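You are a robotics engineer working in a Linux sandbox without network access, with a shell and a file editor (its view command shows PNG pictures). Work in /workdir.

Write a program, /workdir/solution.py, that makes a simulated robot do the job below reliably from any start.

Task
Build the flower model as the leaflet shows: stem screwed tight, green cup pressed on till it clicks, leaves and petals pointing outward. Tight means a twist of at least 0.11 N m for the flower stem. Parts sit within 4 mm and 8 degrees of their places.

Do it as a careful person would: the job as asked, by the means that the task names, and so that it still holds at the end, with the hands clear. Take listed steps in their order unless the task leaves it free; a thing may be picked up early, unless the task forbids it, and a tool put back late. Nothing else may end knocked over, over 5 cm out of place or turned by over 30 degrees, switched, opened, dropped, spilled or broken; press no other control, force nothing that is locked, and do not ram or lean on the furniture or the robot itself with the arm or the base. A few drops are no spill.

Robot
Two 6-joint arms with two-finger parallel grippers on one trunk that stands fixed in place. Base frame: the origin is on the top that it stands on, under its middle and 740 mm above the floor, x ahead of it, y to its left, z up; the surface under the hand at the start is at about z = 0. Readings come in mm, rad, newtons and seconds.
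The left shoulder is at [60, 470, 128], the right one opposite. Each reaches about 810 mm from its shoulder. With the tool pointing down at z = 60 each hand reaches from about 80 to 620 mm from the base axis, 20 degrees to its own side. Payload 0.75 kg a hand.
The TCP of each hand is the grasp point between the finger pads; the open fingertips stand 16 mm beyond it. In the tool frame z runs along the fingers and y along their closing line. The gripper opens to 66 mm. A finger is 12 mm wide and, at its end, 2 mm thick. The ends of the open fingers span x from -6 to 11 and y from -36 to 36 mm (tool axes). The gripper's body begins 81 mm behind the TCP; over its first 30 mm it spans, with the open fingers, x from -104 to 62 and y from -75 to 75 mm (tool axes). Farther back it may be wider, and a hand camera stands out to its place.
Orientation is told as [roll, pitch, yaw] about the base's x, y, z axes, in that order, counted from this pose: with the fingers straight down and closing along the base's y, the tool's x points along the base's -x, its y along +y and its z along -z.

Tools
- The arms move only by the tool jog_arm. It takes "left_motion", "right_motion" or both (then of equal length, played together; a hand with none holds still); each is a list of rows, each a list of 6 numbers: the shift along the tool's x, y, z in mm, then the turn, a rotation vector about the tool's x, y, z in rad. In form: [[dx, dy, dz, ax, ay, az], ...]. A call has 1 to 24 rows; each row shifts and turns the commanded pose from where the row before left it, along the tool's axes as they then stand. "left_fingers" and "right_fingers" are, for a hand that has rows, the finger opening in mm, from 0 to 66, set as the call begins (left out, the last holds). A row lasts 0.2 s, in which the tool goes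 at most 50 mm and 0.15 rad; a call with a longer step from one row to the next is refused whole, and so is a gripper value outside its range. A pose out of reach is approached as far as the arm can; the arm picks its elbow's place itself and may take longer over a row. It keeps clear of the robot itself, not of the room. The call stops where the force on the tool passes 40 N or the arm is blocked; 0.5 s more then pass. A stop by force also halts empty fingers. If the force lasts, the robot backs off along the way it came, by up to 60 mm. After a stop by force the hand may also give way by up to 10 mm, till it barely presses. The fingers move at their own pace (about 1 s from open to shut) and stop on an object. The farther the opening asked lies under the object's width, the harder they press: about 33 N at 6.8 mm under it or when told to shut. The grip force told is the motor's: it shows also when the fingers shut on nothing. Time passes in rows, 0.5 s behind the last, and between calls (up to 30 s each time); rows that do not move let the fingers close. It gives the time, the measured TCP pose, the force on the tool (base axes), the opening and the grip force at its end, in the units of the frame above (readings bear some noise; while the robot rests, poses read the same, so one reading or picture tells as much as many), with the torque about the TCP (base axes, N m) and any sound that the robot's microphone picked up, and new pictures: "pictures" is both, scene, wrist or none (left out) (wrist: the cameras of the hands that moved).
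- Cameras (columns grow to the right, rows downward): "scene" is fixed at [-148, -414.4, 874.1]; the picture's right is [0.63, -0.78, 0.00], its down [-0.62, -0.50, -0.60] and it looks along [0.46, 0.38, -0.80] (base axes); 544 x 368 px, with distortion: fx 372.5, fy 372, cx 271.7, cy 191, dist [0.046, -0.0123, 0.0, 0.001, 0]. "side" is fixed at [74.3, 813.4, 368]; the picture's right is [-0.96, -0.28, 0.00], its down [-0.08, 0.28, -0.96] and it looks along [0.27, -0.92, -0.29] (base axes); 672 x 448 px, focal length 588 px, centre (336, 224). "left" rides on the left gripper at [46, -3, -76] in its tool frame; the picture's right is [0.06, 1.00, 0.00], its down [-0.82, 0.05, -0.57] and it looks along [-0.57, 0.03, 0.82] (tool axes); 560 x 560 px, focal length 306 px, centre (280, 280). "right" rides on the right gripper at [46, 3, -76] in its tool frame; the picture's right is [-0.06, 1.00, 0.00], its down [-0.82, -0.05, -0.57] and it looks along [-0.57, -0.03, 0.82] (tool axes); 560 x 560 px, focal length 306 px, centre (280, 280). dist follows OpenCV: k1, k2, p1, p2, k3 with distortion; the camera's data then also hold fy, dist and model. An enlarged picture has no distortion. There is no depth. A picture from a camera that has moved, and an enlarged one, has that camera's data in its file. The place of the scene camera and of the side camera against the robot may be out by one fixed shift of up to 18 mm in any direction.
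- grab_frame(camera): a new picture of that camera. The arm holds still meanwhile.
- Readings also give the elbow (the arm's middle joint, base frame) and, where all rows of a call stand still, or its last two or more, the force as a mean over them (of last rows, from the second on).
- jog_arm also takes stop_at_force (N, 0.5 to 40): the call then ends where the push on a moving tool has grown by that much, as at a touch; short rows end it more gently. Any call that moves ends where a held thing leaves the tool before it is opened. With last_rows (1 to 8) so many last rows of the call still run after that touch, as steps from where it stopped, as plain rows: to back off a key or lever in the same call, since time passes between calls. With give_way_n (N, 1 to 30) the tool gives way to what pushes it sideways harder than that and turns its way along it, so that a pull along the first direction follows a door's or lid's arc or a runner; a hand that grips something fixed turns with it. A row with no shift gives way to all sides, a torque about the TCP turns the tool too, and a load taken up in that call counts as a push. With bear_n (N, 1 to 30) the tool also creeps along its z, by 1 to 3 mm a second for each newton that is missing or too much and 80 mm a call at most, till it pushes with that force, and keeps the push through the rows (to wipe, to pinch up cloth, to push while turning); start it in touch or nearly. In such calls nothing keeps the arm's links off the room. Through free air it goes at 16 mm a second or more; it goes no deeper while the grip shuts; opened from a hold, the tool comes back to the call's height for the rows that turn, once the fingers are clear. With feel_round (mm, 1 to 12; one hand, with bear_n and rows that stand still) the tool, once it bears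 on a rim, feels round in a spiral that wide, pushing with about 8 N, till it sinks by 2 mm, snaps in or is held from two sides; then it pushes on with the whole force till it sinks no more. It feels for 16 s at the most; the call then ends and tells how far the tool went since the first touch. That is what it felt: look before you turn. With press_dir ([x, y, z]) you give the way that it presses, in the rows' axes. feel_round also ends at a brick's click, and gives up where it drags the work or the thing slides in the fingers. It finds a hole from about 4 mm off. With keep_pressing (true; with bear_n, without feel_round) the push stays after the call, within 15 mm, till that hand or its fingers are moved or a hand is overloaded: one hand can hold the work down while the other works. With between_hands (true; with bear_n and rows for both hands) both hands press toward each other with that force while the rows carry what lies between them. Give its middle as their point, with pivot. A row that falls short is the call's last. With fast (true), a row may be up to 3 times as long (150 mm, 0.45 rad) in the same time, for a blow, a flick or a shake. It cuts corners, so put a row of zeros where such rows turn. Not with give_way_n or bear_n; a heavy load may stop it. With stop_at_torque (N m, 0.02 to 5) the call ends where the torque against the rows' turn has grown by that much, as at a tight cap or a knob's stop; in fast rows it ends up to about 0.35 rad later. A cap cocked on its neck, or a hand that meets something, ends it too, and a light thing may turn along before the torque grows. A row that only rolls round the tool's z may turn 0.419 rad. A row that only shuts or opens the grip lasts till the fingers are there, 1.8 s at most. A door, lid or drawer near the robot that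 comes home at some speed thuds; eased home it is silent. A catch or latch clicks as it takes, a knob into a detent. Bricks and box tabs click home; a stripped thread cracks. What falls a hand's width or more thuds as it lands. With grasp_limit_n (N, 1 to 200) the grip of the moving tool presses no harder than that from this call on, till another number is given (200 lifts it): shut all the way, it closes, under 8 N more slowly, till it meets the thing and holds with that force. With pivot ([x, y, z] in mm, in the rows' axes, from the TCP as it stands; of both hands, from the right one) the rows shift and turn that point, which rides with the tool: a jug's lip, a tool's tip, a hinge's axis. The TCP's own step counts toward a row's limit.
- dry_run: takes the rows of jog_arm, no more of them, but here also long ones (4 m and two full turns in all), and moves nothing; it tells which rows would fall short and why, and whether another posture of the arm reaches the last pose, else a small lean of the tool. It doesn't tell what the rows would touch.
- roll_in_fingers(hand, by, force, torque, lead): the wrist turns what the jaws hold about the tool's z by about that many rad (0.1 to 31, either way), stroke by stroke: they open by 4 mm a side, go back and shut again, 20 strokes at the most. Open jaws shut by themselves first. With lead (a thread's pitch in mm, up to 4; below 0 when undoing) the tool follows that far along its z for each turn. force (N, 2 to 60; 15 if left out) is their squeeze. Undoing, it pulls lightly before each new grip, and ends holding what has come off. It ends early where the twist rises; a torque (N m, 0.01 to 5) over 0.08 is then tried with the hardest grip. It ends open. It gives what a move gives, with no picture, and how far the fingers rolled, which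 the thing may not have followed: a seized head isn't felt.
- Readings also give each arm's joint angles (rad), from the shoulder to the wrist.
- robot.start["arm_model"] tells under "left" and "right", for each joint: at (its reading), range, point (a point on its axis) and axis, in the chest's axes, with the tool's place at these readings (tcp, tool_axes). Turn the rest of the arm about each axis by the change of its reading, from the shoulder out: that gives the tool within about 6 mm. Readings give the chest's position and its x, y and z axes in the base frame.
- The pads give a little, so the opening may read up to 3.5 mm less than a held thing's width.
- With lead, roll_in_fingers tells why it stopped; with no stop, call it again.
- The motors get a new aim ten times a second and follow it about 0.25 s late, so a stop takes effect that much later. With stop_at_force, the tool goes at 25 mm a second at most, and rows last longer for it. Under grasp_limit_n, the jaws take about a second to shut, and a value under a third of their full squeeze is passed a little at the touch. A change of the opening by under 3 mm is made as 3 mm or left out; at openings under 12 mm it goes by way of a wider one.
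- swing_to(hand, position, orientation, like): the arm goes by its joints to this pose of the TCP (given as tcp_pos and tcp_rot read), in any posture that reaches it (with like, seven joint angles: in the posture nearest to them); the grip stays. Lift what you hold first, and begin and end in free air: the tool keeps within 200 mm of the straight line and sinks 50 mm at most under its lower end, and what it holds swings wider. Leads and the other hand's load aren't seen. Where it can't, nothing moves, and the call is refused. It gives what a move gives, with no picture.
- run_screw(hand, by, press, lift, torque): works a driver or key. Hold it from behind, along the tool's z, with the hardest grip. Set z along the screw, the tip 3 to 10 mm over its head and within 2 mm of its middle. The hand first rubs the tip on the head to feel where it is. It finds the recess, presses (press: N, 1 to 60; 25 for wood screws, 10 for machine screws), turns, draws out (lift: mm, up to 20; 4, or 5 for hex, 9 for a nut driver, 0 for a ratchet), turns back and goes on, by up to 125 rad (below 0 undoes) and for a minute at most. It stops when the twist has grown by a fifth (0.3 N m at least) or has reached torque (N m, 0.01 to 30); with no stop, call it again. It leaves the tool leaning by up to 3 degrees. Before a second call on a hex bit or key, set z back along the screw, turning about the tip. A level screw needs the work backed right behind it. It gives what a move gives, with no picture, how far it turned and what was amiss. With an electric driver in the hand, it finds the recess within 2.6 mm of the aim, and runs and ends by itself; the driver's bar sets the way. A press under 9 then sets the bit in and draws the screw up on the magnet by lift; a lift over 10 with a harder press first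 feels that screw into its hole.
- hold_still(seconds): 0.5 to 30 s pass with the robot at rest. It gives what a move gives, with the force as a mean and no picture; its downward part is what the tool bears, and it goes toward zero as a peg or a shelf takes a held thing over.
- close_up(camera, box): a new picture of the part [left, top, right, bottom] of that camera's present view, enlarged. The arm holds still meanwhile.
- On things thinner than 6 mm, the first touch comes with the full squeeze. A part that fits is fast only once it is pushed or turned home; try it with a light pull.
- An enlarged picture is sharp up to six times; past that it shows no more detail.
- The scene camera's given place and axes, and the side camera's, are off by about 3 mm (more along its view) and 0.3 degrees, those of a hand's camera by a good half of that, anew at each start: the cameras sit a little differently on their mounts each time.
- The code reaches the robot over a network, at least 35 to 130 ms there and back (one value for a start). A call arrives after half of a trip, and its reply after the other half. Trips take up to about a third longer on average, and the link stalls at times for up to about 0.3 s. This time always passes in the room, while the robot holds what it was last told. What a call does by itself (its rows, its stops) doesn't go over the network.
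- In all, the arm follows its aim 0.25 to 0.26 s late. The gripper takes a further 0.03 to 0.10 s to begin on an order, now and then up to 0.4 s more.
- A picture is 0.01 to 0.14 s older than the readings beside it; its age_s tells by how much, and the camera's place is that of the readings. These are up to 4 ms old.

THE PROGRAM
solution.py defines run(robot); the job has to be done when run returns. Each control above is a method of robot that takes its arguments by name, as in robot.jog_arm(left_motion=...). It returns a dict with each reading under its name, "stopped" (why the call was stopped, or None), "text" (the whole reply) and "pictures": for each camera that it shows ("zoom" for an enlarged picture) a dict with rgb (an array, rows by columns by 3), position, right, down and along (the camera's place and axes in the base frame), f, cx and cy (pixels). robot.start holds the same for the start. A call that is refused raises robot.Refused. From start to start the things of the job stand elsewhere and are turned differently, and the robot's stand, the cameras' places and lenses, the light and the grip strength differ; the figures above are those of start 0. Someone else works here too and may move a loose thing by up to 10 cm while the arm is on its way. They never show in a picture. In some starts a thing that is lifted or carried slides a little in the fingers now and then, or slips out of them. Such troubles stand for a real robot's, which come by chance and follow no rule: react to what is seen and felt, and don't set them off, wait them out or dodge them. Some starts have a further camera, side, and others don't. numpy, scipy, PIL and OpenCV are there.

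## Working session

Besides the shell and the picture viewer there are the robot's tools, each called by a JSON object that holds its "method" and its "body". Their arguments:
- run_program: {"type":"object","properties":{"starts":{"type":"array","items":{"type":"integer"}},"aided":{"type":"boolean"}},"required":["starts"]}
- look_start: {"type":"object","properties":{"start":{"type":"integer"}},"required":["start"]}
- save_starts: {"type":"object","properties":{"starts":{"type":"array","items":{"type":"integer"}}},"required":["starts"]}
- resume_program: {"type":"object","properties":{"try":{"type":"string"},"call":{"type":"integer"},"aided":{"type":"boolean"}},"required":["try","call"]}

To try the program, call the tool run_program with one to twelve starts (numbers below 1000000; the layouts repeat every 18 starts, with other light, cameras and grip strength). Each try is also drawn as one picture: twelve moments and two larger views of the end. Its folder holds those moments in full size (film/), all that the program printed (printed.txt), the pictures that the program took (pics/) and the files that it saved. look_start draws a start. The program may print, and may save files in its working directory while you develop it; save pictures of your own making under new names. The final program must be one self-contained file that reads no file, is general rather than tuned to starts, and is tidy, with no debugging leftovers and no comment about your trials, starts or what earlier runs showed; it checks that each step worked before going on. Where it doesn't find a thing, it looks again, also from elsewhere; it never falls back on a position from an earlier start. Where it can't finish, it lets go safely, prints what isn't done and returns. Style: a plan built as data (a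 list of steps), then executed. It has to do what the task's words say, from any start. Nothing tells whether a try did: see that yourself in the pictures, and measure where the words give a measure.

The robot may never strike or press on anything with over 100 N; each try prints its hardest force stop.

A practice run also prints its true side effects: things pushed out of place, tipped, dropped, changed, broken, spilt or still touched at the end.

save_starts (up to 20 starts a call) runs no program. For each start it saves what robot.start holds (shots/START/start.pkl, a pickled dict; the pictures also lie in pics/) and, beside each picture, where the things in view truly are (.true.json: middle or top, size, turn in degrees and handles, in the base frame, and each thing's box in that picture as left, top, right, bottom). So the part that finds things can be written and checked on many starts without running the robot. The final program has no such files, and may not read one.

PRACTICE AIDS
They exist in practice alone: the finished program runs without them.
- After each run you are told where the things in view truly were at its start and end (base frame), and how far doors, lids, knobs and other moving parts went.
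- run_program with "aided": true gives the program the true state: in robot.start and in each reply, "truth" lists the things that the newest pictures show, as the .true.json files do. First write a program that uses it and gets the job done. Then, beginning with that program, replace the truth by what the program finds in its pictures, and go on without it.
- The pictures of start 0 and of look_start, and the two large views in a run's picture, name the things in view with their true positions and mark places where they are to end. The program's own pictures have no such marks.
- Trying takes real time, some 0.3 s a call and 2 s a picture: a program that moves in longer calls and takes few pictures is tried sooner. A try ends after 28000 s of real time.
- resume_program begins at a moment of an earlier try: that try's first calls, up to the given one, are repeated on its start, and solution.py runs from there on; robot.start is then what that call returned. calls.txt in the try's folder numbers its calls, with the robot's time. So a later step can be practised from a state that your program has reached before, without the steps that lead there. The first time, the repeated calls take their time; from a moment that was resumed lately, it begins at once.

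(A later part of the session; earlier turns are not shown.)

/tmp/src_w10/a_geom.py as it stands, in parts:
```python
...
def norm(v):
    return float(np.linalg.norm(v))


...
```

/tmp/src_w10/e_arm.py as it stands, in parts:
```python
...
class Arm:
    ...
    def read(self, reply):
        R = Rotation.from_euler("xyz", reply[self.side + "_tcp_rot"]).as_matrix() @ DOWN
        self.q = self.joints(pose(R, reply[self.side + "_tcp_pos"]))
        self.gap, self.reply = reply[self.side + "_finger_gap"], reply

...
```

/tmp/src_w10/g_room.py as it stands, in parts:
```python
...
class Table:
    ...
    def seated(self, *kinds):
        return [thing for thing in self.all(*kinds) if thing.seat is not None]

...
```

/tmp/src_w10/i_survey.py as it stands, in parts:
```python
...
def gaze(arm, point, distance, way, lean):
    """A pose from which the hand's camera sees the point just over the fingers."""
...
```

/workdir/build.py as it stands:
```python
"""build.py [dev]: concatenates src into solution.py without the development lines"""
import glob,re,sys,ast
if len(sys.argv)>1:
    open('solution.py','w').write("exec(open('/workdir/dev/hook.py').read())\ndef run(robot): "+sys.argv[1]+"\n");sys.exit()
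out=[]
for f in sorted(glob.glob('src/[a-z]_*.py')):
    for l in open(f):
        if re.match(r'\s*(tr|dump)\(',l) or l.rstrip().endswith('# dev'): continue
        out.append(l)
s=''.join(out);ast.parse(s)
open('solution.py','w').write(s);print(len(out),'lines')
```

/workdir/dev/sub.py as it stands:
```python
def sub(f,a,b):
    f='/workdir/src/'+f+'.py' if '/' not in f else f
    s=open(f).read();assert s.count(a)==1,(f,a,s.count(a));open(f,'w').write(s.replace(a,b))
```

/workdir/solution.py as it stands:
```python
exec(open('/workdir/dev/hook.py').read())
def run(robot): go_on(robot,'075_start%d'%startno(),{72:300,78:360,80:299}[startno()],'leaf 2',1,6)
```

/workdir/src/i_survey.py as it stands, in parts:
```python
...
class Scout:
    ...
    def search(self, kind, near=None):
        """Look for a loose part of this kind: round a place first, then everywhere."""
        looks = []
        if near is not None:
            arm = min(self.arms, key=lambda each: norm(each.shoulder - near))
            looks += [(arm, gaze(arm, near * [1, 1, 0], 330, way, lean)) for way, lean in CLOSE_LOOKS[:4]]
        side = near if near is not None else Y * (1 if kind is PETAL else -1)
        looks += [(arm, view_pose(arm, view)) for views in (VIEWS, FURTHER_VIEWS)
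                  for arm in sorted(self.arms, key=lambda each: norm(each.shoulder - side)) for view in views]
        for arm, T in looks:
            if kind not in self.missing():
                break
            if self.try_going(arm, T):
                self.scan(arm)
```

```bash
cd /workdir; python3 - <<'E'
exec(open('dev/sub.py').read())
sub('i_survey','''        """Look for a loose part of this kind: round a place first, then everywhere."""
        looks = []
        if near is not None:
            arm = min(self.arms, key=lambda each: norm(each.shoulder - near))
            looks += [(arm, gaze(arm, near * [1, 1, 0], 330, way, lean)) for way, lean in CLOSE_LOOKS[:4]]
''','''        """Look for a loose part of this kind: round a place and on the flower first, then everywhere."""
        looks, places = [], [] if near is None else [(near * [1, 1, 0], 330)]
        for place, distance in places + [(cup.middle, 260) for cup in self.table.seated(CUP)]:
            arm = min(self.arms, key=lambda each: norm(each.shoulder - place))
            looks += [(arm, gaze(arm, place, distance, way, lean)) for way, lean in CLOSE_LOOKS[:4]]
''')
E
grep -n "STATE\|SETBACK\|DROPPED" runs/075_start73/trace.txt | sed -n '14,45p'; python3 build.py "go_on(robot,'075_start81',682,'stamen 1',9,8)"; cat src/h_choose.py
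```

```text
314:530 STATE put in petal 4
333:562 STATE put in petal 5
342:581 DROPPED pistil [ 436. -124.  195.]
343:581 SETBACK the right arm was stopped: the held thing left the tool
344:581 STATE setback
367:629 SETBACK the pistil is not in its seat
368:629 STATE setback
400:666 STATE put in the pistil
409:682 DROPPED stamen [272. -24. 334.]
410:682 SETBACK the left arm was stopped: the held thing left the tool
411:682 STATE setback
441:729 STATE put in stamen 1
461:763 STATE put in stamen 2
486:798 STATE put in stamen 3
512:827 SETBACK the stamen is not in its seat
513:827 STATE setback
553:875 STATE put in stamen 4
734:1030 SETBACK the stamen does not find its hole
735:1030 STATE setback
898:1205 SETBACK the stamen is not in its seat
899:1205 STATE setback
900:1257 SETBACK no stamen is to be seen
901:1257 STATE setback
902:1327 SETBACK no stamen is to be seen
903:1327 STATE setback
904:1380 SETBACK no stamen is to be seen
905:1380 STATE setback
906:1433 SETBACK no stamen is to be seen
907:1433 STATE setback
908:1503 SETBACK no stamen is to be seen
909:1503 STATE setback
910:1556 SETBACK no stamen is to be seen


# ----------------------------------------------------------------------------
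# Choosing: which arm takes which part by which grip.
# ----------------------------------------------------------------------------
Handling = namedtuple("Handling", "cost arm thing grip tool opening")
APPROACH = 45.0


def takings(kind, T, grip, slope=0.3):
    """Ways to bring open fingers to this grip on a part that lies at T. They point down by this slope at least."""
    for spin in kind.spins:
        tool = T @ spin @ grip.tool
        if tool[2, 2] < -slope:
            for spare, cost in ((18, 0), (11, 0.8)):
                yield cost + tool[2, 1] ** 2, tool, -APPROACH * tool[:3, 2], grip.width + spare, spin


def seatings(kind, seat, grip):
    """Ways to seat a part that is held by this grip."""
    return [(0, seat @ spin @ grip.tool, Z * (kind.depth + 12), grip.width + 8, spin) for spin in kind.spins]


def choose(table, things, grips, onward):
    """The best handling of one of these things, or None. onward(room, grip) is the cost of what follows."""
    best = Handling(math.inf, *[None] * 5)
    for arm in table.arms:
        near = [(thing, Room(table, arm, thing)) for thing in things if norm(thing.middle - arm.shoulder) < 800]
        room = Room(table, arm, *things[:len(things) == 1])
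        for grip in sorted(grips, key=lambda each: each.cost):
            for thing, around in near:
                if grip.cost < best.cost:
                    cost, option = around.stance(takings(thing.kind, thing.pose, grip))
                    cost += grip.cost + sum(1 + 3 * (norm(gap_between(T, option[1])[3:]) < 8 * DEG)
                                            for T in thing.tries if option)
                    if cost < best.cost:
                        cost += onward(room, grip)
                    if cost < best.cost:
                        best = Handling(cost, arm, thing, grip, option[1], option[3])
    return best if best.arm else None


def free_places(room, kind):
    """Poses in which a part could lie flat and clear of everything, in mixed order."""
    lying = turn(Y, kind.rests[0 if kind is CUP else 1][1] * DEG)
    lying = shift(-put(lying, kind.shape.middle) * [1, 1, 0] - Z * put(lying, kind.cloud)[:, 2].min()) @ lying
    for x, y, yaw in np.random.default_rng(0).uniform((60, -420, 0), (500, 420, 2 * math.pi), (8000, 3)):
        T = shift(x, y, 0) @ turn(Z, yaw) @ lying
        points = put(T, kind.cloud[::5])
        floor = room.table.floor(np.vstack([points + [8, 8, 0], points - [8, 8, 0]]))
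        if not np.ptp(floor) and room.tree.query(points, distance_upper_bound=20)[0].min() > 18:
            yield shift(0, 0, np.max(floor)) @ T


def lay_bys(table, thing, seat):
    """Places that the thing can be taken to its seat from: (cost, pose), cheapest first."""
    kind, places = thing.kind, []
    rooms = [Room(table, arm, thing) for arm in table.arms]
    endings = sorted(((grip.cost + room.stance(seatings(kind, seat, grip), 0.12)[0], room, grip)
                      for room in rooms for grip in kind.grips), key=lambda ending: ending[0])
    for T in free_places(rooms[0], kind):
        best = math.inf
        for cost, room, grip in endings:
            if cost < best and norm(T[:3, 3] - room.arm.shoulder) < 700:
                best = min(best, cost + room.stance(takings(kind, T, grip), 0.2)[0])
        if best < math.inf:
            places.append((best, T))
        if len(places) == (300 if kind.period else 40):
            break
    return sorted(places + on_end(thing, places), key=lambda place: place[0])


def on_end(thing, places):
    """These places with the part raised onto one end, for a grip that cannot lay it flat. Let go, it sinks down;
    a blade that is held on its back comes to lie the right way up."""
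    kind, points, raised = thing.kind, thing.kind.shape.points, []
    if kind in (LEAF, PETAL):
        end, more = points[np.argmax(points[:, 0])], 0 if thing.pose[2, 2] < 0 else 10
        pitches = {pitch: more + pitch / 10 + 25 * (pitch > 90) for pitch in (58, 66, 74, 82, 90, 140, 170)}
    else:
        end, pitches = Z * points[:, 2].min(), {} if kind is CUP else {60: 20, 45: 22, 30: 24}
    for cost, T in places:
        for pitch, more in pitches.items():
            U = T @ shift(end) @ turn(Y, (pitch - kind.rests[1][1]) * DEG) @ shift(-end)
            raised.append((cost + more, shift(0, 0, 2 + put(T, points)[:, 2].min() - put(U, points)[:, 2].min()) @ U))
    return raised


def layings(kind, places, grip, tries=()):
    """Ways to lay a part that is held by this grip at one of these places."""
    return [(cost + more + 3 * sum(norm(tool[:3, 3] - U[:3, 3]) < 80 for U in tries), tool, *rest)
            for cost, T in places for more, tool, *rest in takings(kind, T, grip, 0) if more < 0.1]


def choose_relay(table, things, places):
    """The best handling by which one of these things gets to one of these places, or None."""
    kind = things[0].kind
    return choose(table, things, kind.all_grips, lambda room, grip: room.stance(layings(kind, places, grip))[0])


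def seats(kind):
    """The kind's seats, in the frame of the base or, for what goes on it, of the cup."""
    return {STEM: [shift(0, 0, STEM_FOOT)], LEAF: LEAF_SEATS,
            CUP: [shift(0, 0, CUP_TOP) @ turn(Z, 36 * DEG)], PETAL: PETAL_SEATS,
            PISTIL: [shift(0, 0, BOSS)], STAMEN: STAMEN_SEATS}[kind]


def host_of(kind):
    return BASE if kind in (STEM, LEAF, CUP) else CUP
```

{"method": "resume_program", "body": {"try": "075_start81", "call": 682}}

```text
start 81: the program ran to its end; ended at 1228 s after 223 calls; force stops 0; side effects: none; picture: runs/079_start81/film.png
truly, at the start (base frame, mm): flower model base middle [290.0, 113.0, 26.0], turned -91.0 degrees; model petal middle [223.0, 445.0, 7.0], turned -146.0 degrees; model petal middle [345.0, 384.0, 35.0], turned -90.0 degrees; model petal middle [430.0, 384.0, 35.0], turned -90.0 degrees; model petal middle [300.0, 264.0, 35.0], turned -90.0 degrees; model petal middle [390.0, 264.0, 35.0], turned -90.0 degrees; model leaf middle [460.0, -240.0, 41.0], turned -90.0 degrees; model leaf middle [188.0, -304.0, 3.0], turned -67.0 degrees; model stamen middle [253.0, -95.0, 44.0], turned -90.0 degrees; model stamen middle [253.0, -137.0, 44.0], turned -90.0 degrees; model stamen middle [253.0, -179.0, 44.0], turned -90.0 degrees; model stamen middle [253.0, -221.0, 44.0], turned -90.0 degrees; model stamen middle [253.0, -263.0, 44.0], turned -90.0 degrees; model pistil middle [331.0, -290.0, 47.0], turned 173.0 degrees; flower stem middle [305.0, -130.0, 67.0], turned -90.0 degrees; sepal cup middle [400.0, -95.0, 34.0], turned -90.0 degrees
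truly, at the end (base frame, mm): flower model base middle [290.0, 112.0, 26.0], turned -91.0 degrees; model petal middle [218.0, 54.0, 183.0], turned -141.0 degrees; model petal middle [382.0, 116.0, 185.0], turned 3.0 degrees; model petal middle [322.0, 25.0, 184.0], turned -69.0 degrees; model petal middle [213.0, 163.0, 184.0], turned 147.0 degrees; model petal middle [314.0, 201.0, 186.0], turned 75.0 degrees; model leaf middle [259.0, 32.0, 50.0], turned -111.0 degrees; model leaf middle [262.0, 193.0, 50.0], turned 109.0 degrees; model stamen middle [281.0, 79.0, 194.0], turned 178.0 degrees; model stamen middle [316.0, 133.0, 195.0], turned -139.0 degrees; model stamen middle [277.0, 143.0, 195.0], turned -83.0 degrees; model stamen middle [255.0, 110.0, 194.0], turned 174.0 degrees; model stamen middle [318.0, 93.0, 194.0], turned -139.0 degrees; model pistil middle [289.0, 111.0, 213.0], turned 130.0 degrees; flower stem middle [290.0, 112.0, 91.0], turned -68.0 degrees; sepal cup middle [282.0, 112.0, 163.0], turned -87.0 degrees
put in stamen 1: the stamen has slipped out
```

```bash
cd /workdir; awk '$1>=786 && $1<=1000' runs/075_start73/trace.txt | sed 's/  */ /g' | cut -c1-150 | head -120
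```

```text
786 over 1.2 [-0.1 0.1 16.2]
787 lower [-0.3 -1.1 14.1] [-0.9, -0.5, 7.3] 11.9
788 bear 1 [0. 0. 0.] [-0.7 -0.6 -0.7] [1.7, -6.3, 3.4] None
789 bear 2 [0.3 0.2 0. ] [-0.8 -0. -1.1] [-1.3, -1.2, 8.7] None
790 bear 3 [0.6 0.2 0. ] [-0.9 0.3 -6.2] [-0.8, -1.7, 2.2] None
791 bear 3 [0. 0. 0.] [-0.1 0.2 -2.9] [5.1, -8.5, 3.1] None
792 bear 3 [ 0. -0.1 0. ] [-0.4 0.4 -4.6] [4.4, -8.4, 4.0] None
793 bear 3 [ 0.2 -0.3 0. ] [-0.2 0.9 -6.7] [2.6, -5.3, 3.8] None
794 bear 3 [0. 0. 0.] [-0.3 0. -1.2] [4.1, -9.6, 4.0] None
794 height True 0.0
798 fit spot stamen 0.93 251 [295.4 129.4 173.4] tilt 3.3 d [-0.1 1.1 0.6] [-1.9 -1.5 4.3]
798 SEATED stamen [-0.1 1.1 0.6 -1.8 -1.5 4.3]
798 STATE put in stamen 3
802 fit spot stamen 0.88 264 [ 247.9 -254.3 23.9] tilt 0.6 d [0.4 1. 0.2] [ 0.1 -0.7 -0.5]
805 fit spot stamen 0.86 273 [ 248.4 -254.4 23.4] tilt 0.6 d [ 0.5 -0.1 -0.5] [ 0.1 -0. 0.8]
807 TAKE stamen right cost 2.0 lean 41 off [29.1 -0.4 46.2] gap 11.8
809 fit in_fingers stamen 0.79 201 [ 247.9 -254.8 43.3] tilt 0.3 d [-0.1 -0.2 0.2] [-0.2 0.1 -0. ]
809 fit in_fingers stamen 0.79 201 [ 247.9 -254.9 43.3] tilt 0.4 d [-0.1 -0.2 0.2] [-0.2 0.1 -0.3]
809 fit in_fingers stamen 0.80 202 [ 247.6 -254.5 43.6] tilt 1.3 d [-0.4 0.1 0.5] [-0.9 -0.5 -0. ]
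809 fit in_fingers stamen 0.81 209 [ 248.9 -255.9 42.4] tilt 3.0 d [-1.8 1.5 3.8] [ 2.1 2.4 -1.1]
809 fit in_fingers stamen 0.81 208 [ 249. -256. 42.3] tilt 3.2 d [-3.1 2.8 -1.7] [ 2.3 2.5 -1. ]
809 EXAMINED 0 0.79 201 [-0.1 -0.2 0.2 -0.2 0.1 -0. ] True
809 view 0.86 [0. 0. 0.]
812 fit spot cup 0.91 124 [328.5 122.7 173.8] tilt 1.5 d [-1.1 1. 0.7] [ 0.3 -0.5 -0.5]
814 fit in_fingers stamen 0.54 201 [351.6 96.9 198.5] tilt 1.8 d [-0.1 0.1 -0. ] [ 0.2 0.1 -0. ]
814 fit in_fingers stamen 0.63 204 [351.1 95.5 198.4] tilt 3.4 d [-1.1 1.2 -0.2] [ 1.6 1.4 -0.2]
814 fit in_fingers stamen 0.80 203 [351.5 96.7 196.4] tilt 1.2 d [-0.3 0.3 -2.1] [-0.7 -0.7 0.1]
814 fit in_fingers stamen 0.81 202 [352.1 98.2 195.2] tilt 3.4 d [-1.9 1.8 1.3] [ 1.6 1.4 -0.3]
814 EXAMINED 0 0.8 203 [-0.3 0.3 -2.2 -0.6 -0.7 0.2] True
818 over 1.2 [ 1.4 0.7 16.5]
819 lower [-1.1 -0.4 12.2] [9.4, 16.3, 5.5] 11.8
820 bear 1 [0. 0. 0.] [-0. -1.6 -1.9] [8.1, 13.9, 3.8] None
821 bear 3 [0. 0. 0.] [-0.5 -1.6 -5.2] [7.1, 11.4, 0.7] None
822 bear 3 [0.2 0.6 0. ] [-1.2 -2.3 -9.9] [7.6, 13.1, 4.6] None
823 bear 3 [0. 0. 0.] [-0.4 -2.4 -0.9] [7.6, 14.7, 6.7] None
823 height True -0.5
827 fit spot stamen 0.88 232 [350.1 93.7 174.2] tilt 1.9 d [-2.5 2.8 -0.1] [-1.3 -2.8 -1.6]
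827 SEATED stamen [-2.5 2.8 -0.1 -1.3 -2.8 -1.6]
827 SETBACK the stamen is not in its seat
827 STATE setback
831 fit spot stamen 0.59 186 [351.2 93.9 173.1] tilt 1.9 d [-0.3 -1.1 -1.1] [-0.4 1.2 1.7]
831 fit spot stamen 0.62 185 [351.5 93.7 172.6] tilt 1.9 d [-9.6 -2. -1.5] [-0.5 1.4 1.3]
834 fit spot stamen 0.50 185 [351.1 93.9 173.3] tilt 2.0 d [0.3 0.2 0.7] [-0.1 0.1 -0.4]
834 fit spot stamen 0.51 185 [351. 93.8 173.2] tilt 1.8 d [2.3 4.4 0.8] [ 0.1 0.2 -1.5]
841 TAKE stamen left cost 0.1 lean 11 off [10.7 -0.5 55.8] gap 11.9
843 fit in_fingers stamen 0.55 157 [350.5 93.9 193.6] tilt 2.7 d [ 1.1 -0.9 -0.1] [-1.2 -0.9 0. ]
843 fit in_fingers stamen 0.56 160 [350.4 94.1 193.7] tilt 3.0 d [ 1.3 -0.9 -0. ] [-1.4 -1.1 -0. ]
843 fit in_fingers stamen 0.56 161 [350.6 93.9 193.3] tilt 2.9 d [ 2.1 -0.7 5.5] [-1.4 -1.1 0.1]
843 EXAMINED 0 0.55 157 [ 1.1 -0.9 -0.1 -1.2 -0.9 0. ] False
843 view 0.76 [0. 0. 0.]
845 fit spot cup 0.65 120 [329.2 120.1 173.4] tilt 1.7 d [ 0.8 -2.4 -0. ] [ 2.6 0.4 -1.5]
847 fit in_fingers stamen 0.63 157 [349.3 95.1 198.7] tilt 2.9 d [ 1.1 -0.9 -0.2] [-1.2 -0.9 -0. ]
847 fit in_fingers stamen 0.63 160 [349.1 95.4 199.3] tilt 3.1 d [0.3 3.7 0.5] [ 4.3 0.6 -0.1]
847 EXAMINED 0 0.63 157 [ 1.1 -0.9 -0.2 -1.2 -0.9 -0. ] False
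849 fit in_fingers stamen 0.80 156 [285.5 183.3 236.3] tilt 3.0 d [ 1. -0.7 -0.2] [-1.1 -0.8 -0. ]
849 EXAMINED 0 0.8 156 [ 1. -0.7 -0.2 -1.1 -0.8 -0. ] True
854 over 1.2 [ 0.6 -0.6 16.5]
855 lower [-0.2 -0.7 15.5] [5.9, -6.4, 3.4] 11.8
856 bear 1 [0. 0. 0.] [ 0.8 -0.1 0. ] [7.0, -9.6, 3.7] None
857 bear 2 [-0.3 0. 0. ] [ 0.7 0.3 -0.1] [7.4, -9.6, 5.8] None
858 bear 3 [-0.6 -0.1 0. ] [-0. 1.6 -0.3] [1.0, -1.3, -1.4] None
859 bear 3 [-0.6 -0.7 0. ] [-0.1 1.7 -0.2] [0.7, 1.7, -2.0] None
860 bear 3 [-0.6 -1.4 0. ] [ 0.7 -0.6 -1.6] [7.3, -7.7, 4.1] None
861 bear 3 [-0.9 -1.2 0. ] [ 1.3 -0. -3.6] [7.8, -8.1, 4.4] None
862 bear 3 [-1.4 -1.1 0. ] [ 1. 1.2 -4.2] [7.2, -6.9, 5.7] None
863 bear 3 [-1.8 -1.6 0. ] [ 0.1 1.9 -7.6] [-0.3, 4.0, -0.4] None
864 bear 3 [0. 0. 0.] [ 0.1 0. -2.4] [5.9, -8.7, 2.8] None
865 bear 3 [-0. -0. 0.] [-0.2 0.5 -5.4] [8.0, -10.7, 3.1] None
866 bear 3 [ 0.1 -0.2 0. ] [-0.1 0.7 -5.5] [6.1, -9.3, 6.5] None
867 bear 4 [ 0.1 -0.5 0. ] [ 0.3 0.2 -5.8] [-2.8, 5.9, 0.7] None
868 bear 5 [-0. -0.6 0. ] [ 0.6 -0.2 -5.8] [-3.8, 7.4, 0.3] None
869 bear 6 [-0.3 -0.5 0. ] [ 0.5 0.1 -5.8] [6.8, -8.3, 7.9] None
870 bear 7 [-0.5 -0.5 0. ] [ 0.1 0.4 -6. ] [7.1, -8.1, 8.2] None
871 bear 3 [0. 0. 0.] [ 0.1 -0. -0.1] [1.5, -1.0, 7.8] None
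871 height True 1.6
875 fit spot stamen 0.60 186 [352.3 92.7 172.1] tilt 0.9 d [-1.9 -0.3 -1.1] [0.6 0.9 0.4]
875 fit spot stamen 0.61 186 [352.3 92.7 172. ] tilt 0.9 d [-0. 3.8 -1.1] [0.6 0.9 0.1]
875 fit spot stamen 0.61 186 [352.3 92.7 172. ] tilt 0.9 d [ 2.5 0.1 -1.2] [0.6 0.9 0.1]
875 SEATED stamen [-1.9 -0.3 -1.2 0.6 0.9 0.1]
875 STATE put in stamen 4
879 fit spot stamen 0.88 263 [250.7 6.4 15.1] tilt 85.8 d [ 1.5 -2.1 6.4] [-2.4 -4. 1. ]
882 fit spot stamen 0.88 262 [251.4 5.3 14.5] tilt 85.8 d [ 0.5 -0.2 -1.3] [ 0.1 -0.1 4.2]
887 TAKE stamen left cost 9.2 lean 31 off [41.8 0.8 39.6] gap 11.6
889 fit in_fingers stamen 0.86 221 [251.5 5. 20.2] tilt 85.7 d [ 0.2 0.3 -0.2] [ 0.4 -0.3 -0. ]
889 EXAMINED 0 0.86 221 [ 0.2 0.3 -0.2 0.4 -0.3 -0. ] True
889 view 1.23 [0. 0. 0.]
895 fit spot cup 0.83 66 [331.1 120.4 173.4] tilt 1.9 d [1.7 0.6 0. ] [ 0.1 1.7 -0.8]
897 fit in_fingers stamen 0.45 224 [312.8 91.5 198.1] tilt 1.9 d [ 0.1 0.2 -0.2] [ 0.2 -0. 0. ]
897 fit in_fingers stamen 0.55 220 [316.5 93.3 198.5] tilt 5.6 d [ 3.6 -1.9 0.2] [-2.5 -4.3 1. ]
897 fit in_fingers stamen 0.62 220 [321.2 95.9 197.8] tilt 9.2 d [ 8.4 -4.5 -0.5] [-3.8 -7.8 -1.4]
897 fit in_fingers stamen 0.63 222 [322.4 96.4 197.5] tilt 7.9 d [ 5. -2.6 2.4] [-3.5 -6.5 0.3]
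897 fit in_fingers stamen 0.75 211 [323.4 96.9 199.1] tilt 13.4 d [ 1.7 -0.7 -1.5] [-0.1 -0.9 -0.4]
897 fit in_fingers stamen 0.80 214 [325. 97.8 198.2] tilt 11.9 d [ 7.5 -4. -2.8] [ -5.3 -10.1 0.2]
897 fit in_fingers stamen 0.80 216 [325.2 97.9 198.1] tilt 11.9 d [-0.5 0.7 1.3] [0.6 0.3 0.2]
897 EXAMINED 0 0.8 216 [ 12.2 -6.7 -0.2 -5.3 -10.1 0.3] False
899 fit in_fingers stamen 0.41 224 [250.6 184.3 239.1] tilt 2.1 d [-0.1 0. -0.2] [ 0.1 0.1 -0.1]
899 fit in_fingers stamen 0.44 225 [250.2 184.2 238.9] tilt 2.5 d [-0.5 0.3 -0.4] [0.6 0.5 2.6]
899 fit in_fingers stamen 0.49 229 [250.9 184.5 238.4] tilt 3.0 d [ 0.2 -0.2 -0.8] [1.1 1.8 2.7]
899 fit in_fingers stamen 0.76 211 [262.5 190.7 239.2] tilt 12.5 d [ 2.7 -1.4 -2.6] [-0.1 -0.3 -1.1]
899 fit in_fingers stamen 0.77 213 [263.3 191.2 238.9] tilt 11.0 d [ 8. -4.4 -3.1] [-5.3 -9.4 -0.3]
899 EXAMINED 0 0.76 211 [ 11.7 -6.6 -0.1 -5.9 -10.7 -1. ] False
901 fit in_fingers stamen 0.43 224 [205.4 260.1 258.5] tilt 1.7 d [-0.1 0.1 -0.2] [ 0.2 0.1 -0. ]
901 fit in_fingers stamen 0.46 226 [205.5 260.1 258.3] tilt 1.7 d [-0.1 0. -0.3] [0.2 0.1 3.4]
901 fit in_fingers stamen 0.52 231 [206.5 260.4 257.8] tilt 2.4 d [ 0.7 -0.6 -0.8] [0.9 2.1 4.2]
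901 fit in_fingers stamen 0.76 213 [217.5 266.6 258.6] tilt 12.5 d [ 2.9 -1.5 -2.7] [-0.1 -0.3 1.2]
901 fit in_fingers stamen 0.77 215 [218.2 266.9 258.3] tilt 11.2 d [ 8. -4.4 -3. ] [-5.4 -9.5 -0.2]
901 fit in_fingers stamen 0.77 214 [218.2 266.9 258.3] tilt 11.5 d [-0.2 0.4 1.1] [ 0.4 0.6 -0.6]
901 EXAMINED 0 0.76 213 [ 11.9 -6.6 -0.1 -6.1 -10.6 1.3] False
905 over 1.2 [ 0.9 -0.3 16.2]
906 lower [ 1. -1. 13.4] [-0.3, -6.6, 7.0] 11.6
907 bear 1 [0. 0. 0.] [ 1.1 -0.2 0.1] [-1.1, 7.4, -1.5] None
908 bear 2 [-0.5 0.1 0. ] [ 0.9 -0.3 0. ] [1.9, -2.6, 6.9] None
909 bear 3 [-0.8 0.2 0. ] [ 0. -0.2 -0.3] [1.5, -8.4, 10.2] None
910 bear 3 [-0.8 0.3 0. ] [-0.2 -0.2 -0.2] [-0.9, 5.8, 5.9] None
911 bear 3 [-0.7 0.4 0. ] [-0.9 -0.9 0.1] [2.4, -9.7, 3.5] None
912 bear 3 [-0.4 0.7 0. ] [ 0. -0.9 -0. ] [1.5, -5.5, 7.7] None
913 bear 3 [-0.4 1.1 0. ] [ 0.4 -0.5 0. ] [-0.8, 4.9, 2.7] None
914 bear 3 [-0.6 1.3 0. ] [0.3 0.7 0. ] [0.5, 5.4, 2.4] None
915 bear 3 [-0.7 1. 0. ] [-0.1 1.3 -0.3] [-0.2, -8.5, 11.6] None
916 bear 3 [-0.7 0.5 0. ] [-0.7 1.4 -0.1] [-2.5, 10.7, 1.6] None
```

```bash
cd /workdir; python3 build.py; python3 -m pyflakes solution.py 2>&1 | head; grep -nE "\btr\(|dump\(|# dev|tr_examine|open\(|pickle|imwrite|workdir|start ?[0-9]|trial" solution.py; awk 'length>130' solution.py | wc -l; sed -n 1,30p solution.py
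```

```text
2141 lines
python3.13: No module named pyflakes
0
import heapq
import math
from collections import namedtuple
from functools import lru_cache

import cv2
import numpy as np
from scipy.spatial import ConvexHull, cKDTree
from scipy.spatial.transform import Rotation

# ----------------------------------------------------------------------------
# Geometry. Poses are 4 x 4 matrices, lengths are mm, angles are rad.
# ----------------------------------------------------------------------------
DEG = math.pi / 180
X, Y, Z = np.eye(3)
DOWN = np.diag([-1.0, 1.0, -1.0])


def rot(vector):
    return cv2.Rodrigues(np.asarray(vector, float))[0]


def rotvec(R):
    return Rotation.from_matrix(R[:3, :3]).as_rotvec()


def pose(R=np.eye(3), p=(0, 0, 0)):
    T = np.eye(4)
    T[:3, :3], T[:3, 3] = R, p
    return T
```

{"method": "run_program", "body": {"starts": [100,101,102,103,104,105,106,107,108,109]}}

```text
start 100: the program ran to its end; ended at 1003 s after 755 calls; force stops 0; side effects: none; picture: runs/080_start100/film.png
truly, at the start (base frame, mm): flower model base middle [363.0, 15.0, 26.0], turned -19.0 degrees; model petal middle [107.0, 178.0, 4.0], turned -91.0 degrees; model petal middle [345.0, 284.0, 35.0], turned -90.0 degrees; model petal middle [497.0, 357.0, 4.0], turned 118.0 degrees; model petal middle [300.0, 164.0, 35.0], turned -90.0 degrees; model petal middle [390.0, 164.0, 35.0], turned -90.0 degrees; model leaf middle [460.0, -340.0, 41.0], turned -90.0 degrees; model leaf middle [395.0, -340.0, 41.0], turned -90.0 degrees; model stamen middle [253.0, -195.0, 44.0], turned -90.0 degrees; model stamen middle [253.0, -237.0, 44.0], turned -90.0 degrees; model stamen middle [253.0, -279.0, 44.0], turned -90.0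 degrees; model stamen middle [253.0, -321.0, 44.0], turned -90.0 degrees; model stamen middle [253.0, -363.0, 44.0], turned -90.0 degrees; model pistil middle [101.0, -333.0, 11.0], turned -88.0 degrees; flower stem middle [305.0, -230.0, 67.0], turned -90.0 degrees; sepal cup middle [400.0, -195.0, 34.0], turned -90.0 degrees
truly, at the end (base frame, mm): flower model base middle [362.0, 15.0, 26.0], turned -20.0 degrees; model petal middle [384.0, -75.0, 184.0], turned -76.0 degrees; model petal middle [284.0, -34.0, 184.0], turned -148.0 degrees; model petal middle [454.0, 9.0, 185.0], turned -4.0 degrees; model petal middle [291.0, 74.0, 184.0], turned 140.0 degrees; model petal middle [396.0, 101.0, 185.0], turned 68.0 degrees; model leaf middle [276.0, 15.0, 50.0], turned 180.0 degrees; model leaf middle [427.0, -40.0, 50.0], turned -40.0 degrees; model stamen middle [390.0, 33.0, 194.0], turned -150.0 degrees; model stamen middle [353.0, 48.0, 194.0], turned -85.0 degrees; model stamen middle [327.0, 17.0, 194.0], turned -139.0 degrees; model stamen middle [388.0, -7.0, 194.0], turned -49.0 degrees; model stamen middle [349.0, -17.0, 194.0], turned -68.0 degrees; model pistil middle [361.0, 15.0, 213.0], turned -135.0 degrees; flower stem middle [362.0, 15.0, 91.0], turned -88.0 degrees; sepal cup middle [354.0, 16.0, 163.0], turned -94.0 degrees
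The flower is built.

start 101: the program ran to its end; ended at 964 s after 734 calls; force stops 0; side effects: none; picture: runs/080_start101/film.png
truly, at the start (base frame, mm): flower model base middle [258.0, 7.0, 26.0], turned 142.0 degrees; model petal middle [213.0, 323.0, 10.0], turned -83.0 degrees; model petal middle [320.0, 287.0, 35.0], turned -89.0 degrees; model petal middle [440.0, 357.0, 8.0], turned -52.0 degrees; model petal middle [277.0, 166.0, 35.0], turned -89.0 degrees; model petal middle [367.0, 168.0, 35.0], turned -89.0 degrees; model leaf middle [446.0, -335.0, 41.0], turned -89.0 degrees; model leaf middle [381.0, -336.0, 41.0], turned -89.0 degrees; model stamen middle [237.0, -193.0, 44.0], turned -89.0 degrees; model stamen middle [238.0, -235.0, 44.0], turned -89.0 degrees; model stamen middle [238.0, -277.0, 44.0], turned -89.0 degrees; model stamen middle [239.0, -319.0, 44.0], turned -89.0 degrees; model stamen middle [240.0, -361.0, 44.0], turned -89.0 degrees; model pistil middle [185.0, -251.0, 47.0], turned 131.0 degrees; flower stem middle [289.0, -228.0, 67.0], turned -89.0 degrees; sepal cup middle [383.0, -191.0, 34.0], turned -89.0 degrees
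truly, at the end (base frame, mm): flower model base middle [258.0, 7.0, 26.0], turned 142.0 degrees; model petal middle [171.0, 38.0, 184.0], turned 161.0 degrees; model petal middle [202.0, -67.0, 184.0], turned -127.0 degrees; model petal middle [310.0, -69.0, 184.0], turned -55.0 degrees; model petal middle [260.0, 99.0, 185.0], turned 89.0 degrees; model petal middle [346.0, 33.0, 184.0], turned 17.0 degrees; model leaf middle [339.0, -20.0, 50.0], turned -18.0 degrees; model leaf middle [213.0, 80.0, 50.0], turned 122.0 degrees; model stamen middle [279.0, 33.0, 194.0], turned 72.0 degrees; model stamen middle [290.0, -5.0, 194.0], turned -19.0 degrees; model stamen middle [239.0, 34.0, 194.0], turned -160.0 degrees; model stamen middle [257.0, -27.0, 194.0], turned -60.0 degrees; model stamen middle [226.0, -3.0, 194.0], turned -73.0 degrees; model pistil middle [258.0, 6.0, 213.0], turned 158.0 degrees; flower stem middle [258.0, 7.0, 91.0], turned -70.0 degrees; sepal cup middle [251.0, 5.0, 163.0], turned -73.0 degrees
The flower is built.

start 102: the program ran to its end; ended at 1005 s after 745 calls; force stops 0; side effects: none; picture: runs/080_start102/film.png
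truly, at the start (base frame, mm): flower model base middle [205.0, 15.0, 26.0], turned -87.0 degrees; model petal middle [210.0, 334.0, 35.0], turned -90.0 degrees; model petal middle [295.0, 334.0, 35.0], turned -90.0 degrees; model petal middle [448.0, 409.0, 4.0], turned 122.0 degrees; model petal middle [250.0, 214.0, 35.0], turned -90.0 degrees; model petal middle [340.0, 214.0, 35.0], turned -90.0 degrees; model leaf middle [410.0, -290.0, 41.0], turned -90.0 degrees; model leaf middle [345.0, -290.0, 41.0], turned -90.0 degrees; model stamen middle [203.0, -145.0, 44.0], turned -90.0 degrees; model stamen middle [203.0, -187.0, 44.0], turned -90.0 degrees; model stamen middle [203.0, -229.0, 44.0], turned -90.0 degrees; model stamen middle [203.0, -271.0, 44.0], turned -90.0 degrees; model stamen middle [203.0, -313.0, 44.0], turned -90.0 degrees; model pistil middle [221.0, -446.0, 11.0], turned 5.0 degrees; flower stem middle [255.0, -180.0, 67.0], turned -90.0 degrees; sepal cup middle [350.0, -145.0, 34.0], turned -90.0 degrees
truly, at the end (base frame, mm): flower model base middle [205.0, 15.0, 26.0], turned -88.0 degrees; model petal middle [229.0, 103.0, 186.0], turned 75.0 degrees; model petal middle [128.0, 64.0, 185.0], turned 147.0 degrees; model petal middle [238.0, -72.0, 183.0], turned -69.0 degrees; model petal middle [133.0, -44.0, 183.0], turned -141.0 degrees; model petal middle [297.0, 19.0, 185.0], turned 3.0 degrees; model leaf middle [179.0, -67.0, 50.0], turned -108.0 degrees; model leaf middle [172.0, 94.0, 50.0], turned 112.0 degrees; model stamen middle [196.0, -19.0, 194.0], turned -55.0 degrees; model stamen middle [234.0, -5.0, 194.0], turned 10.0 degrees; model stamen middle [231.0, 34.0, 195.0], turned -95.0 degrees; model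 stamen middle [192.0, 45.0, 195.0], turned 0.0 degrees; model stamen middle [171.0, 12.0, 194.0], turned -149.0 degrees; model pistil middle [205.0, 13.0, 213.0], turned -109.0 degrees; flower stem middle [205.0, 15.0, 91.0], turned -101.0 degrees; sepal cup middle [197.0, 14.0, 163.0], turned -87.0 degrees
The flower is built.

start 103: the program ran to its end; ended at 1075 s after 805 calls; force stops 0; side effects: none; picture: runs/080_start103/film.png
truly, at the start (base frame, mm): flower model base middle [269.0, 67.0, 26.0], turned -57.0 degrees; model petal middle [128.0, 280.0, 4.0], turned -149.0 degrees; model petal middle [274.0, 429.0, 15.0], turned -137.0 degrees; model petal middle [489.0, 372.0, 8.0], turned 178.0 degrees; model petal middle [291.0, 245.0, 35.0], turned -89.0 degrees; model petal middle [381.0, 247.0, 35.0], turned -89.0 degrees; model leaf middle [459.0, -257.0, 41.0], turned -89.0 degrees; model leaf middle [394.0, -258.0, 41.0], turned -89.0 degrees; model stamen middle [249.0, -114.0, 44.0], turned -89.0 degrees; model stamen middle [250.0, -156.0, 44.0], turned -89.0 degrees; model stamen middle [251.0, -198.0, 44.0], turned -89.0 degrees; model stamen middle [251.0, -240.0, 44.0], turned -89.0 degrees; model stamen middle [252.0, -282.0, 44.0], turned -89.0 degrees; model pistil middle [196.0, -65.0, 47.0], turned -143.0 degrees; flower stem middle [302.0, -149.0, 67.0], turned -89.0 degrees; sepal cup middle [396.0, -112.0, 34.0], turned -89.0 degrees
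truly, at the end (base frame, mm): flower model base middle [269.0, 66.0, 26.0], turned -57.0 degrees; model petal middle [340.0, 9.0, 187.0], turned -37.0 degrees; model petal middle [236.0, -22.0, 181.0], turned -109.0 degrees; model petal middle [175.0, 68.0, 180.0], turned 178.0 degrees; model petal middle [240.0, 154.0, 186.0], turned 106.0 degrees; model petal middle [342.0, 118.0, 190.0], turned 34.0 degrees; model leaf middle [289.0, -17.0, 50.0], turned -77.0 degrees; model leaf middle [200.0, 118.0, 50.0], turned 143.0 degrees; model stamen middle [278.0, 96.0, 196.0], turned 146.0 degrees; model stamen middle [239.0, 85.0, 194.0], turned 128.0 degrees; model stamen middle [276.0, 32.0, 194.0], turned -105.0 degrees; model stamen middle [239.0, 46.0, 193.0], turned -49.0 degrees; model stamen middle [300.0, 64.0, 196.0], turned -150.0 degrees; model pistil middle [265.0, 64.0, 214.0], turned -127.0 degrees; flower stem middle [269.0, 66.0, 91.0], turned -73.0 degrees; sepal cup middle [262.0, 62.0, 163.0], turned -56.0 degrees
The flower is built.

start 104: the program ran to its end; ended at 1075 s after 804 calls; force stops 0; side effects: none; picture: runs/080_start104/film.png
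truly, at the start (base frame, mm): flower model base middle [354.0, 7.0, 26.0], turned -90.0 degrees; model petal middle [128.0, 319.0, 4.0], turned -95.0 degrees; model petal middle [345.0, 284.0, 35.0], turned -90.0 degrees; model petal middle [508.0, 347.0, 8.0], turned -155.0 degrees; model petal middle [300.0, 164.0, 35.0], turned -90.0 degrees; model petal middle [390.0, 164.0, 35.0], turned -90.0 degrees; model leaf middle [460.0, -340.0, 41.0], turned -90.0 degrees; model leaf middle [395.0, -340.0, 41.0], turned -90.0 degrees; model stamen middle [253.0, -195.0, 44.0], turned -90.0 degrees; model stamen middle [253.0, -237.0, 44.0], turned -90.0 degrees; model stamen middle [253.0, -279.0, 44.0], turned -90.0 degrees; model stamen middle [253.0, -321.0, 44.0], turned -90.0 degrees; model stamen middle [253.0, -363.0, 44.0], turned -90.0 degrees; model pistil middle [328.0, -386.0, 47.0], turned -83.0 degrees; flower stem middle [305.0, -230.0, 67.0], turned -90.0 degrees; sepal cup middle [400.0, -195.0, 34.0], turned -90.0 degrees
truly, at the end (base frame, mm): flower model base middle [353.0, 7.0, 26.0], turned -90.0 degrees; model petal middle [377.0, 95.0, 186.0], turned 74.0 degrees; model petal middle [276.0, 58.0, 184.0], turned 146.0 degrees; model petal middle [384.0, -80.0, 184.0], turned -70.0 degrees; model petal middle [280.0, -51.0, 182.0], turned -142.0 degrees; model petal middle [444.0, 10.0, 186.0], turned 2.0 degrees; model leaf middle [323.0, -73.0, 50.0], turned -110.0 degrees; model leaf middle [324.0, 88.0, 50.0], turned 110.0 degrees; model stamen middle [379.0, 27.0, 195.0], turned -112.0 degrees; model stamen middle [340.0, 38.0, 195.0], turned 110.0 degrees; model stamen middle [381.0, -13.0, 195.0], turned 162.0 degrees; model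 stamen middle [343.0, -27.0, 194.0], turned -65.0 degrees; model stamen middle [318.0, 5.0, 194.0], turned -91.0 degrees; model pistil middle [351.0, 6.0, 213.0], turned -80.0 degrees; flower stem middle [353.0, 7.0, 91.0], turned -85.0 degrees; sepal cup middle [345.0, 6.0, 163.0], turned -88.0 degrees
The flower is built.

start 105: the program ran to its end; ended at 1166 s after 878 calls; force stops 0; side effects: none; picture: runs/080_start105/film.png
truly, at the start (base frame, mm): flower model base middle [350.0, -17.0, 26.0], turned -12.0 degrees; model petal middle [199.0, 316.0, 15.0], turned 4.0 degrees; model petal middle [330.0, 283.0, 35.0], turned -89.0 degrees; model petal middle [497.0, 357.0, 4.0], turned -72.0 degrees; model petal middle [286.0, 163.0, 35.0], turned -89.0 degrees; model petal middle [376.0, 164.0, 35.0], turned -89.0 degrees; model leaf middle [501.0, -376.0, 3.0], turned -108.0 degrees; model leaf middle [329.0, -402.0, 7.0], turned 116.0 degrees; model stamen middle [245.0, -197.0, 44.0], turned -89.0 degrees; model stamen middle [245.0, -239.0, 44.0], turned -89.0 degrees; model stamen middle [246.0, -281.0, 44.0], turned -89.0 degrees; model stamen middle [247.0, -323.0, 44.0], turned -89.0 degrees; model stamen middle [247.0, -365.0, 44.0], turned -89.0 degrees; model pistil middle [211.0, -376.0, 47.0], turned 107.0 degrees; flower stem middle [297.0, -231.0, 67.0], turned -89.0 degrees; sepal cup middle [391.0, -195.0, 34.0], turned -89.0 degrees
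truly, at the end (base frame, mm): flower model base middle [349.0, -13.0, 26.0], turned -10.0 degrees; model petal middle [277.0, -73.0, 182.0], turned -140.0 degrees; model petal middle [371.0, 75.0, 186.0], turned 76.0 degrees; model petal middle [383.0, -100.0, 183.0], turned -68.0 degrees; model petal middle [440.0, -8.0, 186.0], turned 4.0 degrees; model petal middle [270.0, 35.0, 184.0], turned 148.0 degrees; model leaf middle [423.0, -57.0, 50.0], turned -30.0 degrees; model leaf middle [264.0, -28.0, 50.0], turned -170.0 degrees; model stamen middle [374.0, 7.0, 195.0], turned -140.0 degrees; model stamen middle [336.0, 17.0, 195.0], turned -29.0 degrees; model stamen middle [377.0, -33.0, 194.0], turned -46.0 degrees; model stamen middle [340.0, -48.0, 194.0], turned -61.0 degrees; model stamen middle [314.0, -16.0, 194.0], turned -104.0 degrees; model pistil middle [348.0, -15.0, 213.0], turned -113.0 degrees; flower stem middle [349.0, -13.0, 91.0], turned 11.0 degrees; sepal cup middle [341.0, -14.0, 163.0], turned -86.0 degrees
put in petal 2: the petal sits wrongly in the fingers
The flower is built.

start 106: the program ran to its end; ended at 1173 s after 879 calls; force stops 0; side effects: none; picture: runs/080_start106/film.png
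truly, at the start (base frame, mm): flower model base middle [256.0, 46.0, 26.0], turned 87.0 degrees; model petal middle [258.0, 398.0, 14.0], turned -45.0 degrees; model petal middle [345.0, 334.0, 35.0], turned -90.0 degrees; model petal middle [430.0, 334.0, 35.0], turned -90.0 degrees; model petal middle [300.0, 214.0, 35.0], turned -90.0 degrees; model petal middle [390.0, 214.0, 35.0], turned -90.0 degrees; model leaf middle [460.0, -290.0, 41.0], turned -90.0 degrees; model leaf middle [395.0, -290.0, 41.0], turned -90.0 degrees; model stamen middle [253.0, -145.0, 44.0], turned -90.0 degrees; model stamen middle [253.0, -187.0, 44.0], turned -90.0 degrees; model stamen middle [253.0, -229.0, 44.0], turned -90.0 degrees; model stamen middle [253.0, -271.0, 44.0], turned -90.0 degrees; model stamen middle [253.0, -313.0, 44.0], turned -90.0 degrees; model pistil middle [196.0, -188.0, 47.0], turned 141.0 degrees; flower stem middle [305.0, -180.0, 67.0], turned -90.0 degrees; sepal cup middle [400.0, -145.0, 34.0], turned -90.0 degrees
truly, at the end (base frame, mm): flower model base middle [250.0, 42.0, 26.0], turned 66.0 degrees; model petal middle [291.0, -40.0, 186.0], turned -61.0 degrees; model petal middle [338.0, 57.0, 190.0], turned 10.0 degrees; model petal middle [184.0, -26.0, 180.0], turned -133.0 degrees; model petal middle [164.0, 81.0, 181.0], turned 154.0 degrees; model petal middle [259.0, 132.0, 187.0], turned 82.0 degrees; model leaf middle [243.0, -44.0, 50.0], turned -94.0 degrees; model leaf middle [310.0, 103.0, 50.0], turned 46.0 degrees; model stamen middle [243.0, 7.0, 194.0], turned -142.0 degrees; model stamen middle [213.0, 34.0, 193.0], turned -101.0 degrees; model stamen middle [277.0, 26.0, 196.0], turned -74.0 degrees; model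 stamen middle [231.0, 70.0, 194.0], turned -150.0 degrees; model stamen middle [271.0, 65.0, 196.0], turned -87.0 degrees; model pistil middle [245.0, 40.0, 214.0], turned 140.0 degrees; flower stem middle [250.0, 42.0, 91.0], turned -111.0 degrees; sepal cup middle [241.0, 40.0, 163.0], turned -80.0 degrees
put in stamen 1: there is no clear way for the arm
put in stamen 1: there is no room for the hand
The flower is built.

start 107: the program ran to its end; ended at 1051 s after 802 calls; force stops 0; side effects: none; picture: runs/080_start107/film.png
truly, at the start (base frame, mm): flower model base middle [263.0, 36.0, 26.0], turned -171.0 degrees; model petal middle [203.0, 389.0, 11.0], turned -54.0 degrees; model petal middle [328.0, 335.0, 35.0], turned -89.0 degrees; model petal middle [523.0, 321.0, 4.0], turned 113.0 degrees; model petal middle [286.0, 214.0, 35.0], turned -89.0 degrees; model petal middle [376.0, 216.0, 35.0], turned -89.0 degrees; model leaf middle [523.0, -363.0, 3.0], turned 29.0 degrees; model leaf middle [393.0, -288.0, 41.0], turned -89.0 degrees; model stamen middle [248.0, -146.0, 44.0], turned -89.0 degrees; model stamen middle [249.0, -188.0, 44.0], turned -89.0 degrees; model stamen middle [250.0, -230.0, 44.0], turned -89.0 degrees; model stamen middle [251.0, -272.0, 44.0], turned -89.0 degrees; model stamen middle [252.0, -314.0, 44.0], turned -89.0 degrees; model pistil middle [325.0, -347.0, 47.0], turned -175.0 degrees; flower stem middle [301.0, -180.0, 67.0], turned -89.0 degrees; sepal cup middle [394.0, -142.0, 34.0], turned -89.0 degrees
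truly, at the end (base frame, mm): flower model base middle [263.0, 36.0, 26.0], turned -171.0 degrees; model petal middle [198.0, 101.0, 185.0], turned 134.0 degrees; model petal middle [180.0, -5.0, 183.0], turned -154.0 degrees; model petal middle [276.0, -56.0, 183.0], turned -82.0 degrees; model petal middle [305.0, 117.0, 186.0], turned 62.0 degrees; model petal middle [353.0, 20.0, 185.0], turned -10.0 degrees; model leaf middle [338.0, 78.0, 50.0], turned 29.0 degrees; model leaf middle [179.0, 52.0, 50.0], turned 169.0 degrees; model stamen middle [246.0, 5.0, 194.0], turned 168.0 degrees; model stamen middle [229.0, 41.0, 194.0], turned -107.0 degrees; model stamen middle [286.0, 11.0, 194.0], turned -31.0 degrees; model stamen middle [293.0, 50.0, 195.0], turned -93.0 degrees; model stamen middle [257.0, 69.0, 195.0], turned 104.0 degrees; model pistil middle [262.0, 35.0, 213.0], turned -165.0 degrees; flower stem middle [263.0, 36.0, 91.0], turned -103.0 degrees; sepal cup middle [255.0, 37.0, 163.0], turned -100.0 degrees
The flower is built.

start 108: the program ran to its end; ended at 1435 s after 1081 calls; force stops 0; side effects: none; picture: runs/080_start108/film.png
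truly, at the start (base frame, mm): flower model base middle [338.0, -11.0, 26.0], turned 87.0 degrees; model petal middle [213.0, 347.0, 5.0], turned 25.0 degrees; model petal middle [345.0, 284.0, 35.0], turned -90.0 degrees; model petal middle [430.0, 284.0, 35.0], turned -90.0 degrees; model petal middle [300.0, 164.0, 35.0], turned -90.0 degrees; model petal middle [390.0, 164.0, 35.0], turned -90.0 degrees; model leaf middle [460.0, -340.0, 41.0], turned -90.0 degrees; model leaf middle [341.0, -431.0, 3.0], turned -166.0 degrees; model stamen middle [253.0, -195.0, 44.0], turned -90.0 degrees; model stamen middle [253.0, -237.0, 44.0], turned -90.0 degrees; model stamen middle [253.0, -279.0, 44.0], turned -90.0 degrees; model stamen middle [253.0, -321.0, 44.0], turned -90.0 degrees; model stamen middle [253.0, -363.0, 44.0], turned -90.0 degrees; model pistil middle [278.0, -137.0, 47.0], turned 37.0 degrees; flower stem middle [305.0, -230.0, 67.0], turned -90.0 degrees; sepal cup middle [400.0, -195.0, 34.0], turned -90.0 degrees
truly, at the end (base frame, mm): flower model base middle [341.0, -15.0, 26.0], turned 82.0 degrees; model petal middle [320.0, 75.0, 185.0], turned 101.0 degrees; model petal middle [406.0, -78.0, 188.0], turned -43.0 degrees; model petal middle [299.0, -99.0, 181.0], turned -114.0 degrees; model petal middle [418.0, 29.0, 191.0], turned 29.0 degrees; model petal middle [247.0, -5.0, 179.0], turned 173.0 degrees; model leaf middle [381.0, 61.0, 50.0], turned 62.0 degrees; model leaf middle [358.0, -99.0, 50.0], turned -78.0 degrees; model stamen middle [351.0, 15.0, 196.0], turned -160.0 degrees; model stamen middle [371.0, -19.0, 197.0], turned -100.0 degrees; model stamen middle [312.0, 7.0, 193.0], turned 45.0 degrees; model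 stamen middle [308.0, -33.0, 192.0], turned -90.0 degrees; model stamen middle [344.0, -49.0, 195.0], turned -63.0 degrees; model pistil middle [336.0, -16.0, 214.0], turned 65.0 degrees; flower stem middle [341.0, -15.0, 91.0], turned -101.0 degrees; sepal cup middle [333.0, -19.0, 163.0], turned -61.0 degrees
put in petal 3: the fingers do not get round the petal
put in petal 5: the petal is not in its seat
put in stamen 3: the stamen does not find its hole
The flower is built.

start 109: the program ran to its end; ended at 1047 s after 779 calls; force stops 0; side effects: none; picture: runs/080_start109/film.png
truly, at the start (base frame, mm): flower model base middle [332.0, 121.0, 26.0], turned -175.0 degrees; model petal middle [126.0, 320.0, 4.0], turned -31.0 degrees; model petal middle [343.0, 392.0, 35.0], turned -90.0 degrees; model petal middle [510.0, 430.0, 5.0], turned 116.0 degrees; model petal middle [297.0, 272.0, 35.0], turned -90.0 degrees; model petal middle [387.0, 272.0, 35.0], turned -90.0 degrees; model leaf middle [474.0, -306.0, 7.0], turned 96.0 degrees; model leaf middle [391.0, -233.0, 41.0], turned -90.0 degrees; model stamen middle [249.0, -87.0, 44.0], turned -90.0 degrees; model stamen middle [249.0, -129.0, 44.0], turned -90.0 degrees; model stamen middle [249.0, -171.0, 44.0], turned -90.0 degrees; model stamen middle [249.0, -213.0, 44.0], turned -90.0 degrees; model stamen middle [248.0, -255.0, 44.0], turned -90.0 degrees; model pistil middle [296.0, -249.0, 47.0], turned -95.0 degrees; flower stem middle [301.0, -122.0, 67.0], turned -90.0 degrees; sepal cup middle [396.0, -87.0, 34.0], turned -90.0 degrees
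truly, at the end (base frame, mm): flower model base middle [332.0, 121.0, 26.0], turned -174.0 degrees; model petal middle [271.0, 190.0, 185.0], turned 131.0 degrees; model petal middle [422.0, 100.0, 185.0], turned -13.0 degrees; model petal middle [340.0, 29.0, 183.0], turned -85.0 degrees; model petal middle [379.0, 200.0, 186.0], turned 59.0 degrees; model petal middle [247.0, 85.0, 183.0], turned -157.0 degrees; model leaf middle [409.0, 158.0, 50.0], turned 26.0 degrees; model leaf middle [249.0, 142.0, 50.0], turned 166.0 degrees; model stamen middle [329.0, 154.0, 195.0], turned -99.0 degrees; model stamen middle [363.0, 133.0, 195.0], turned -142.0 degrees; model stamen middle [299.0, 128.0, 194.0], turned -56.0 degrees; model stamen middle [354.0, 94.0, 194.0], turned 57.0 degrees; model stamen middle [314.0, 91.0, 194.0], turned 17.0 degrees; model pistil middle [331.0, 120.0, 213.0], turned -164.0 degrees; flower stem middle [332.0, 121.0, 91.0], turned -47.0 degrees; sepal cup middle [325.0, 122.0, 163.0], turned -103.0 degrees
The flower is built.
```

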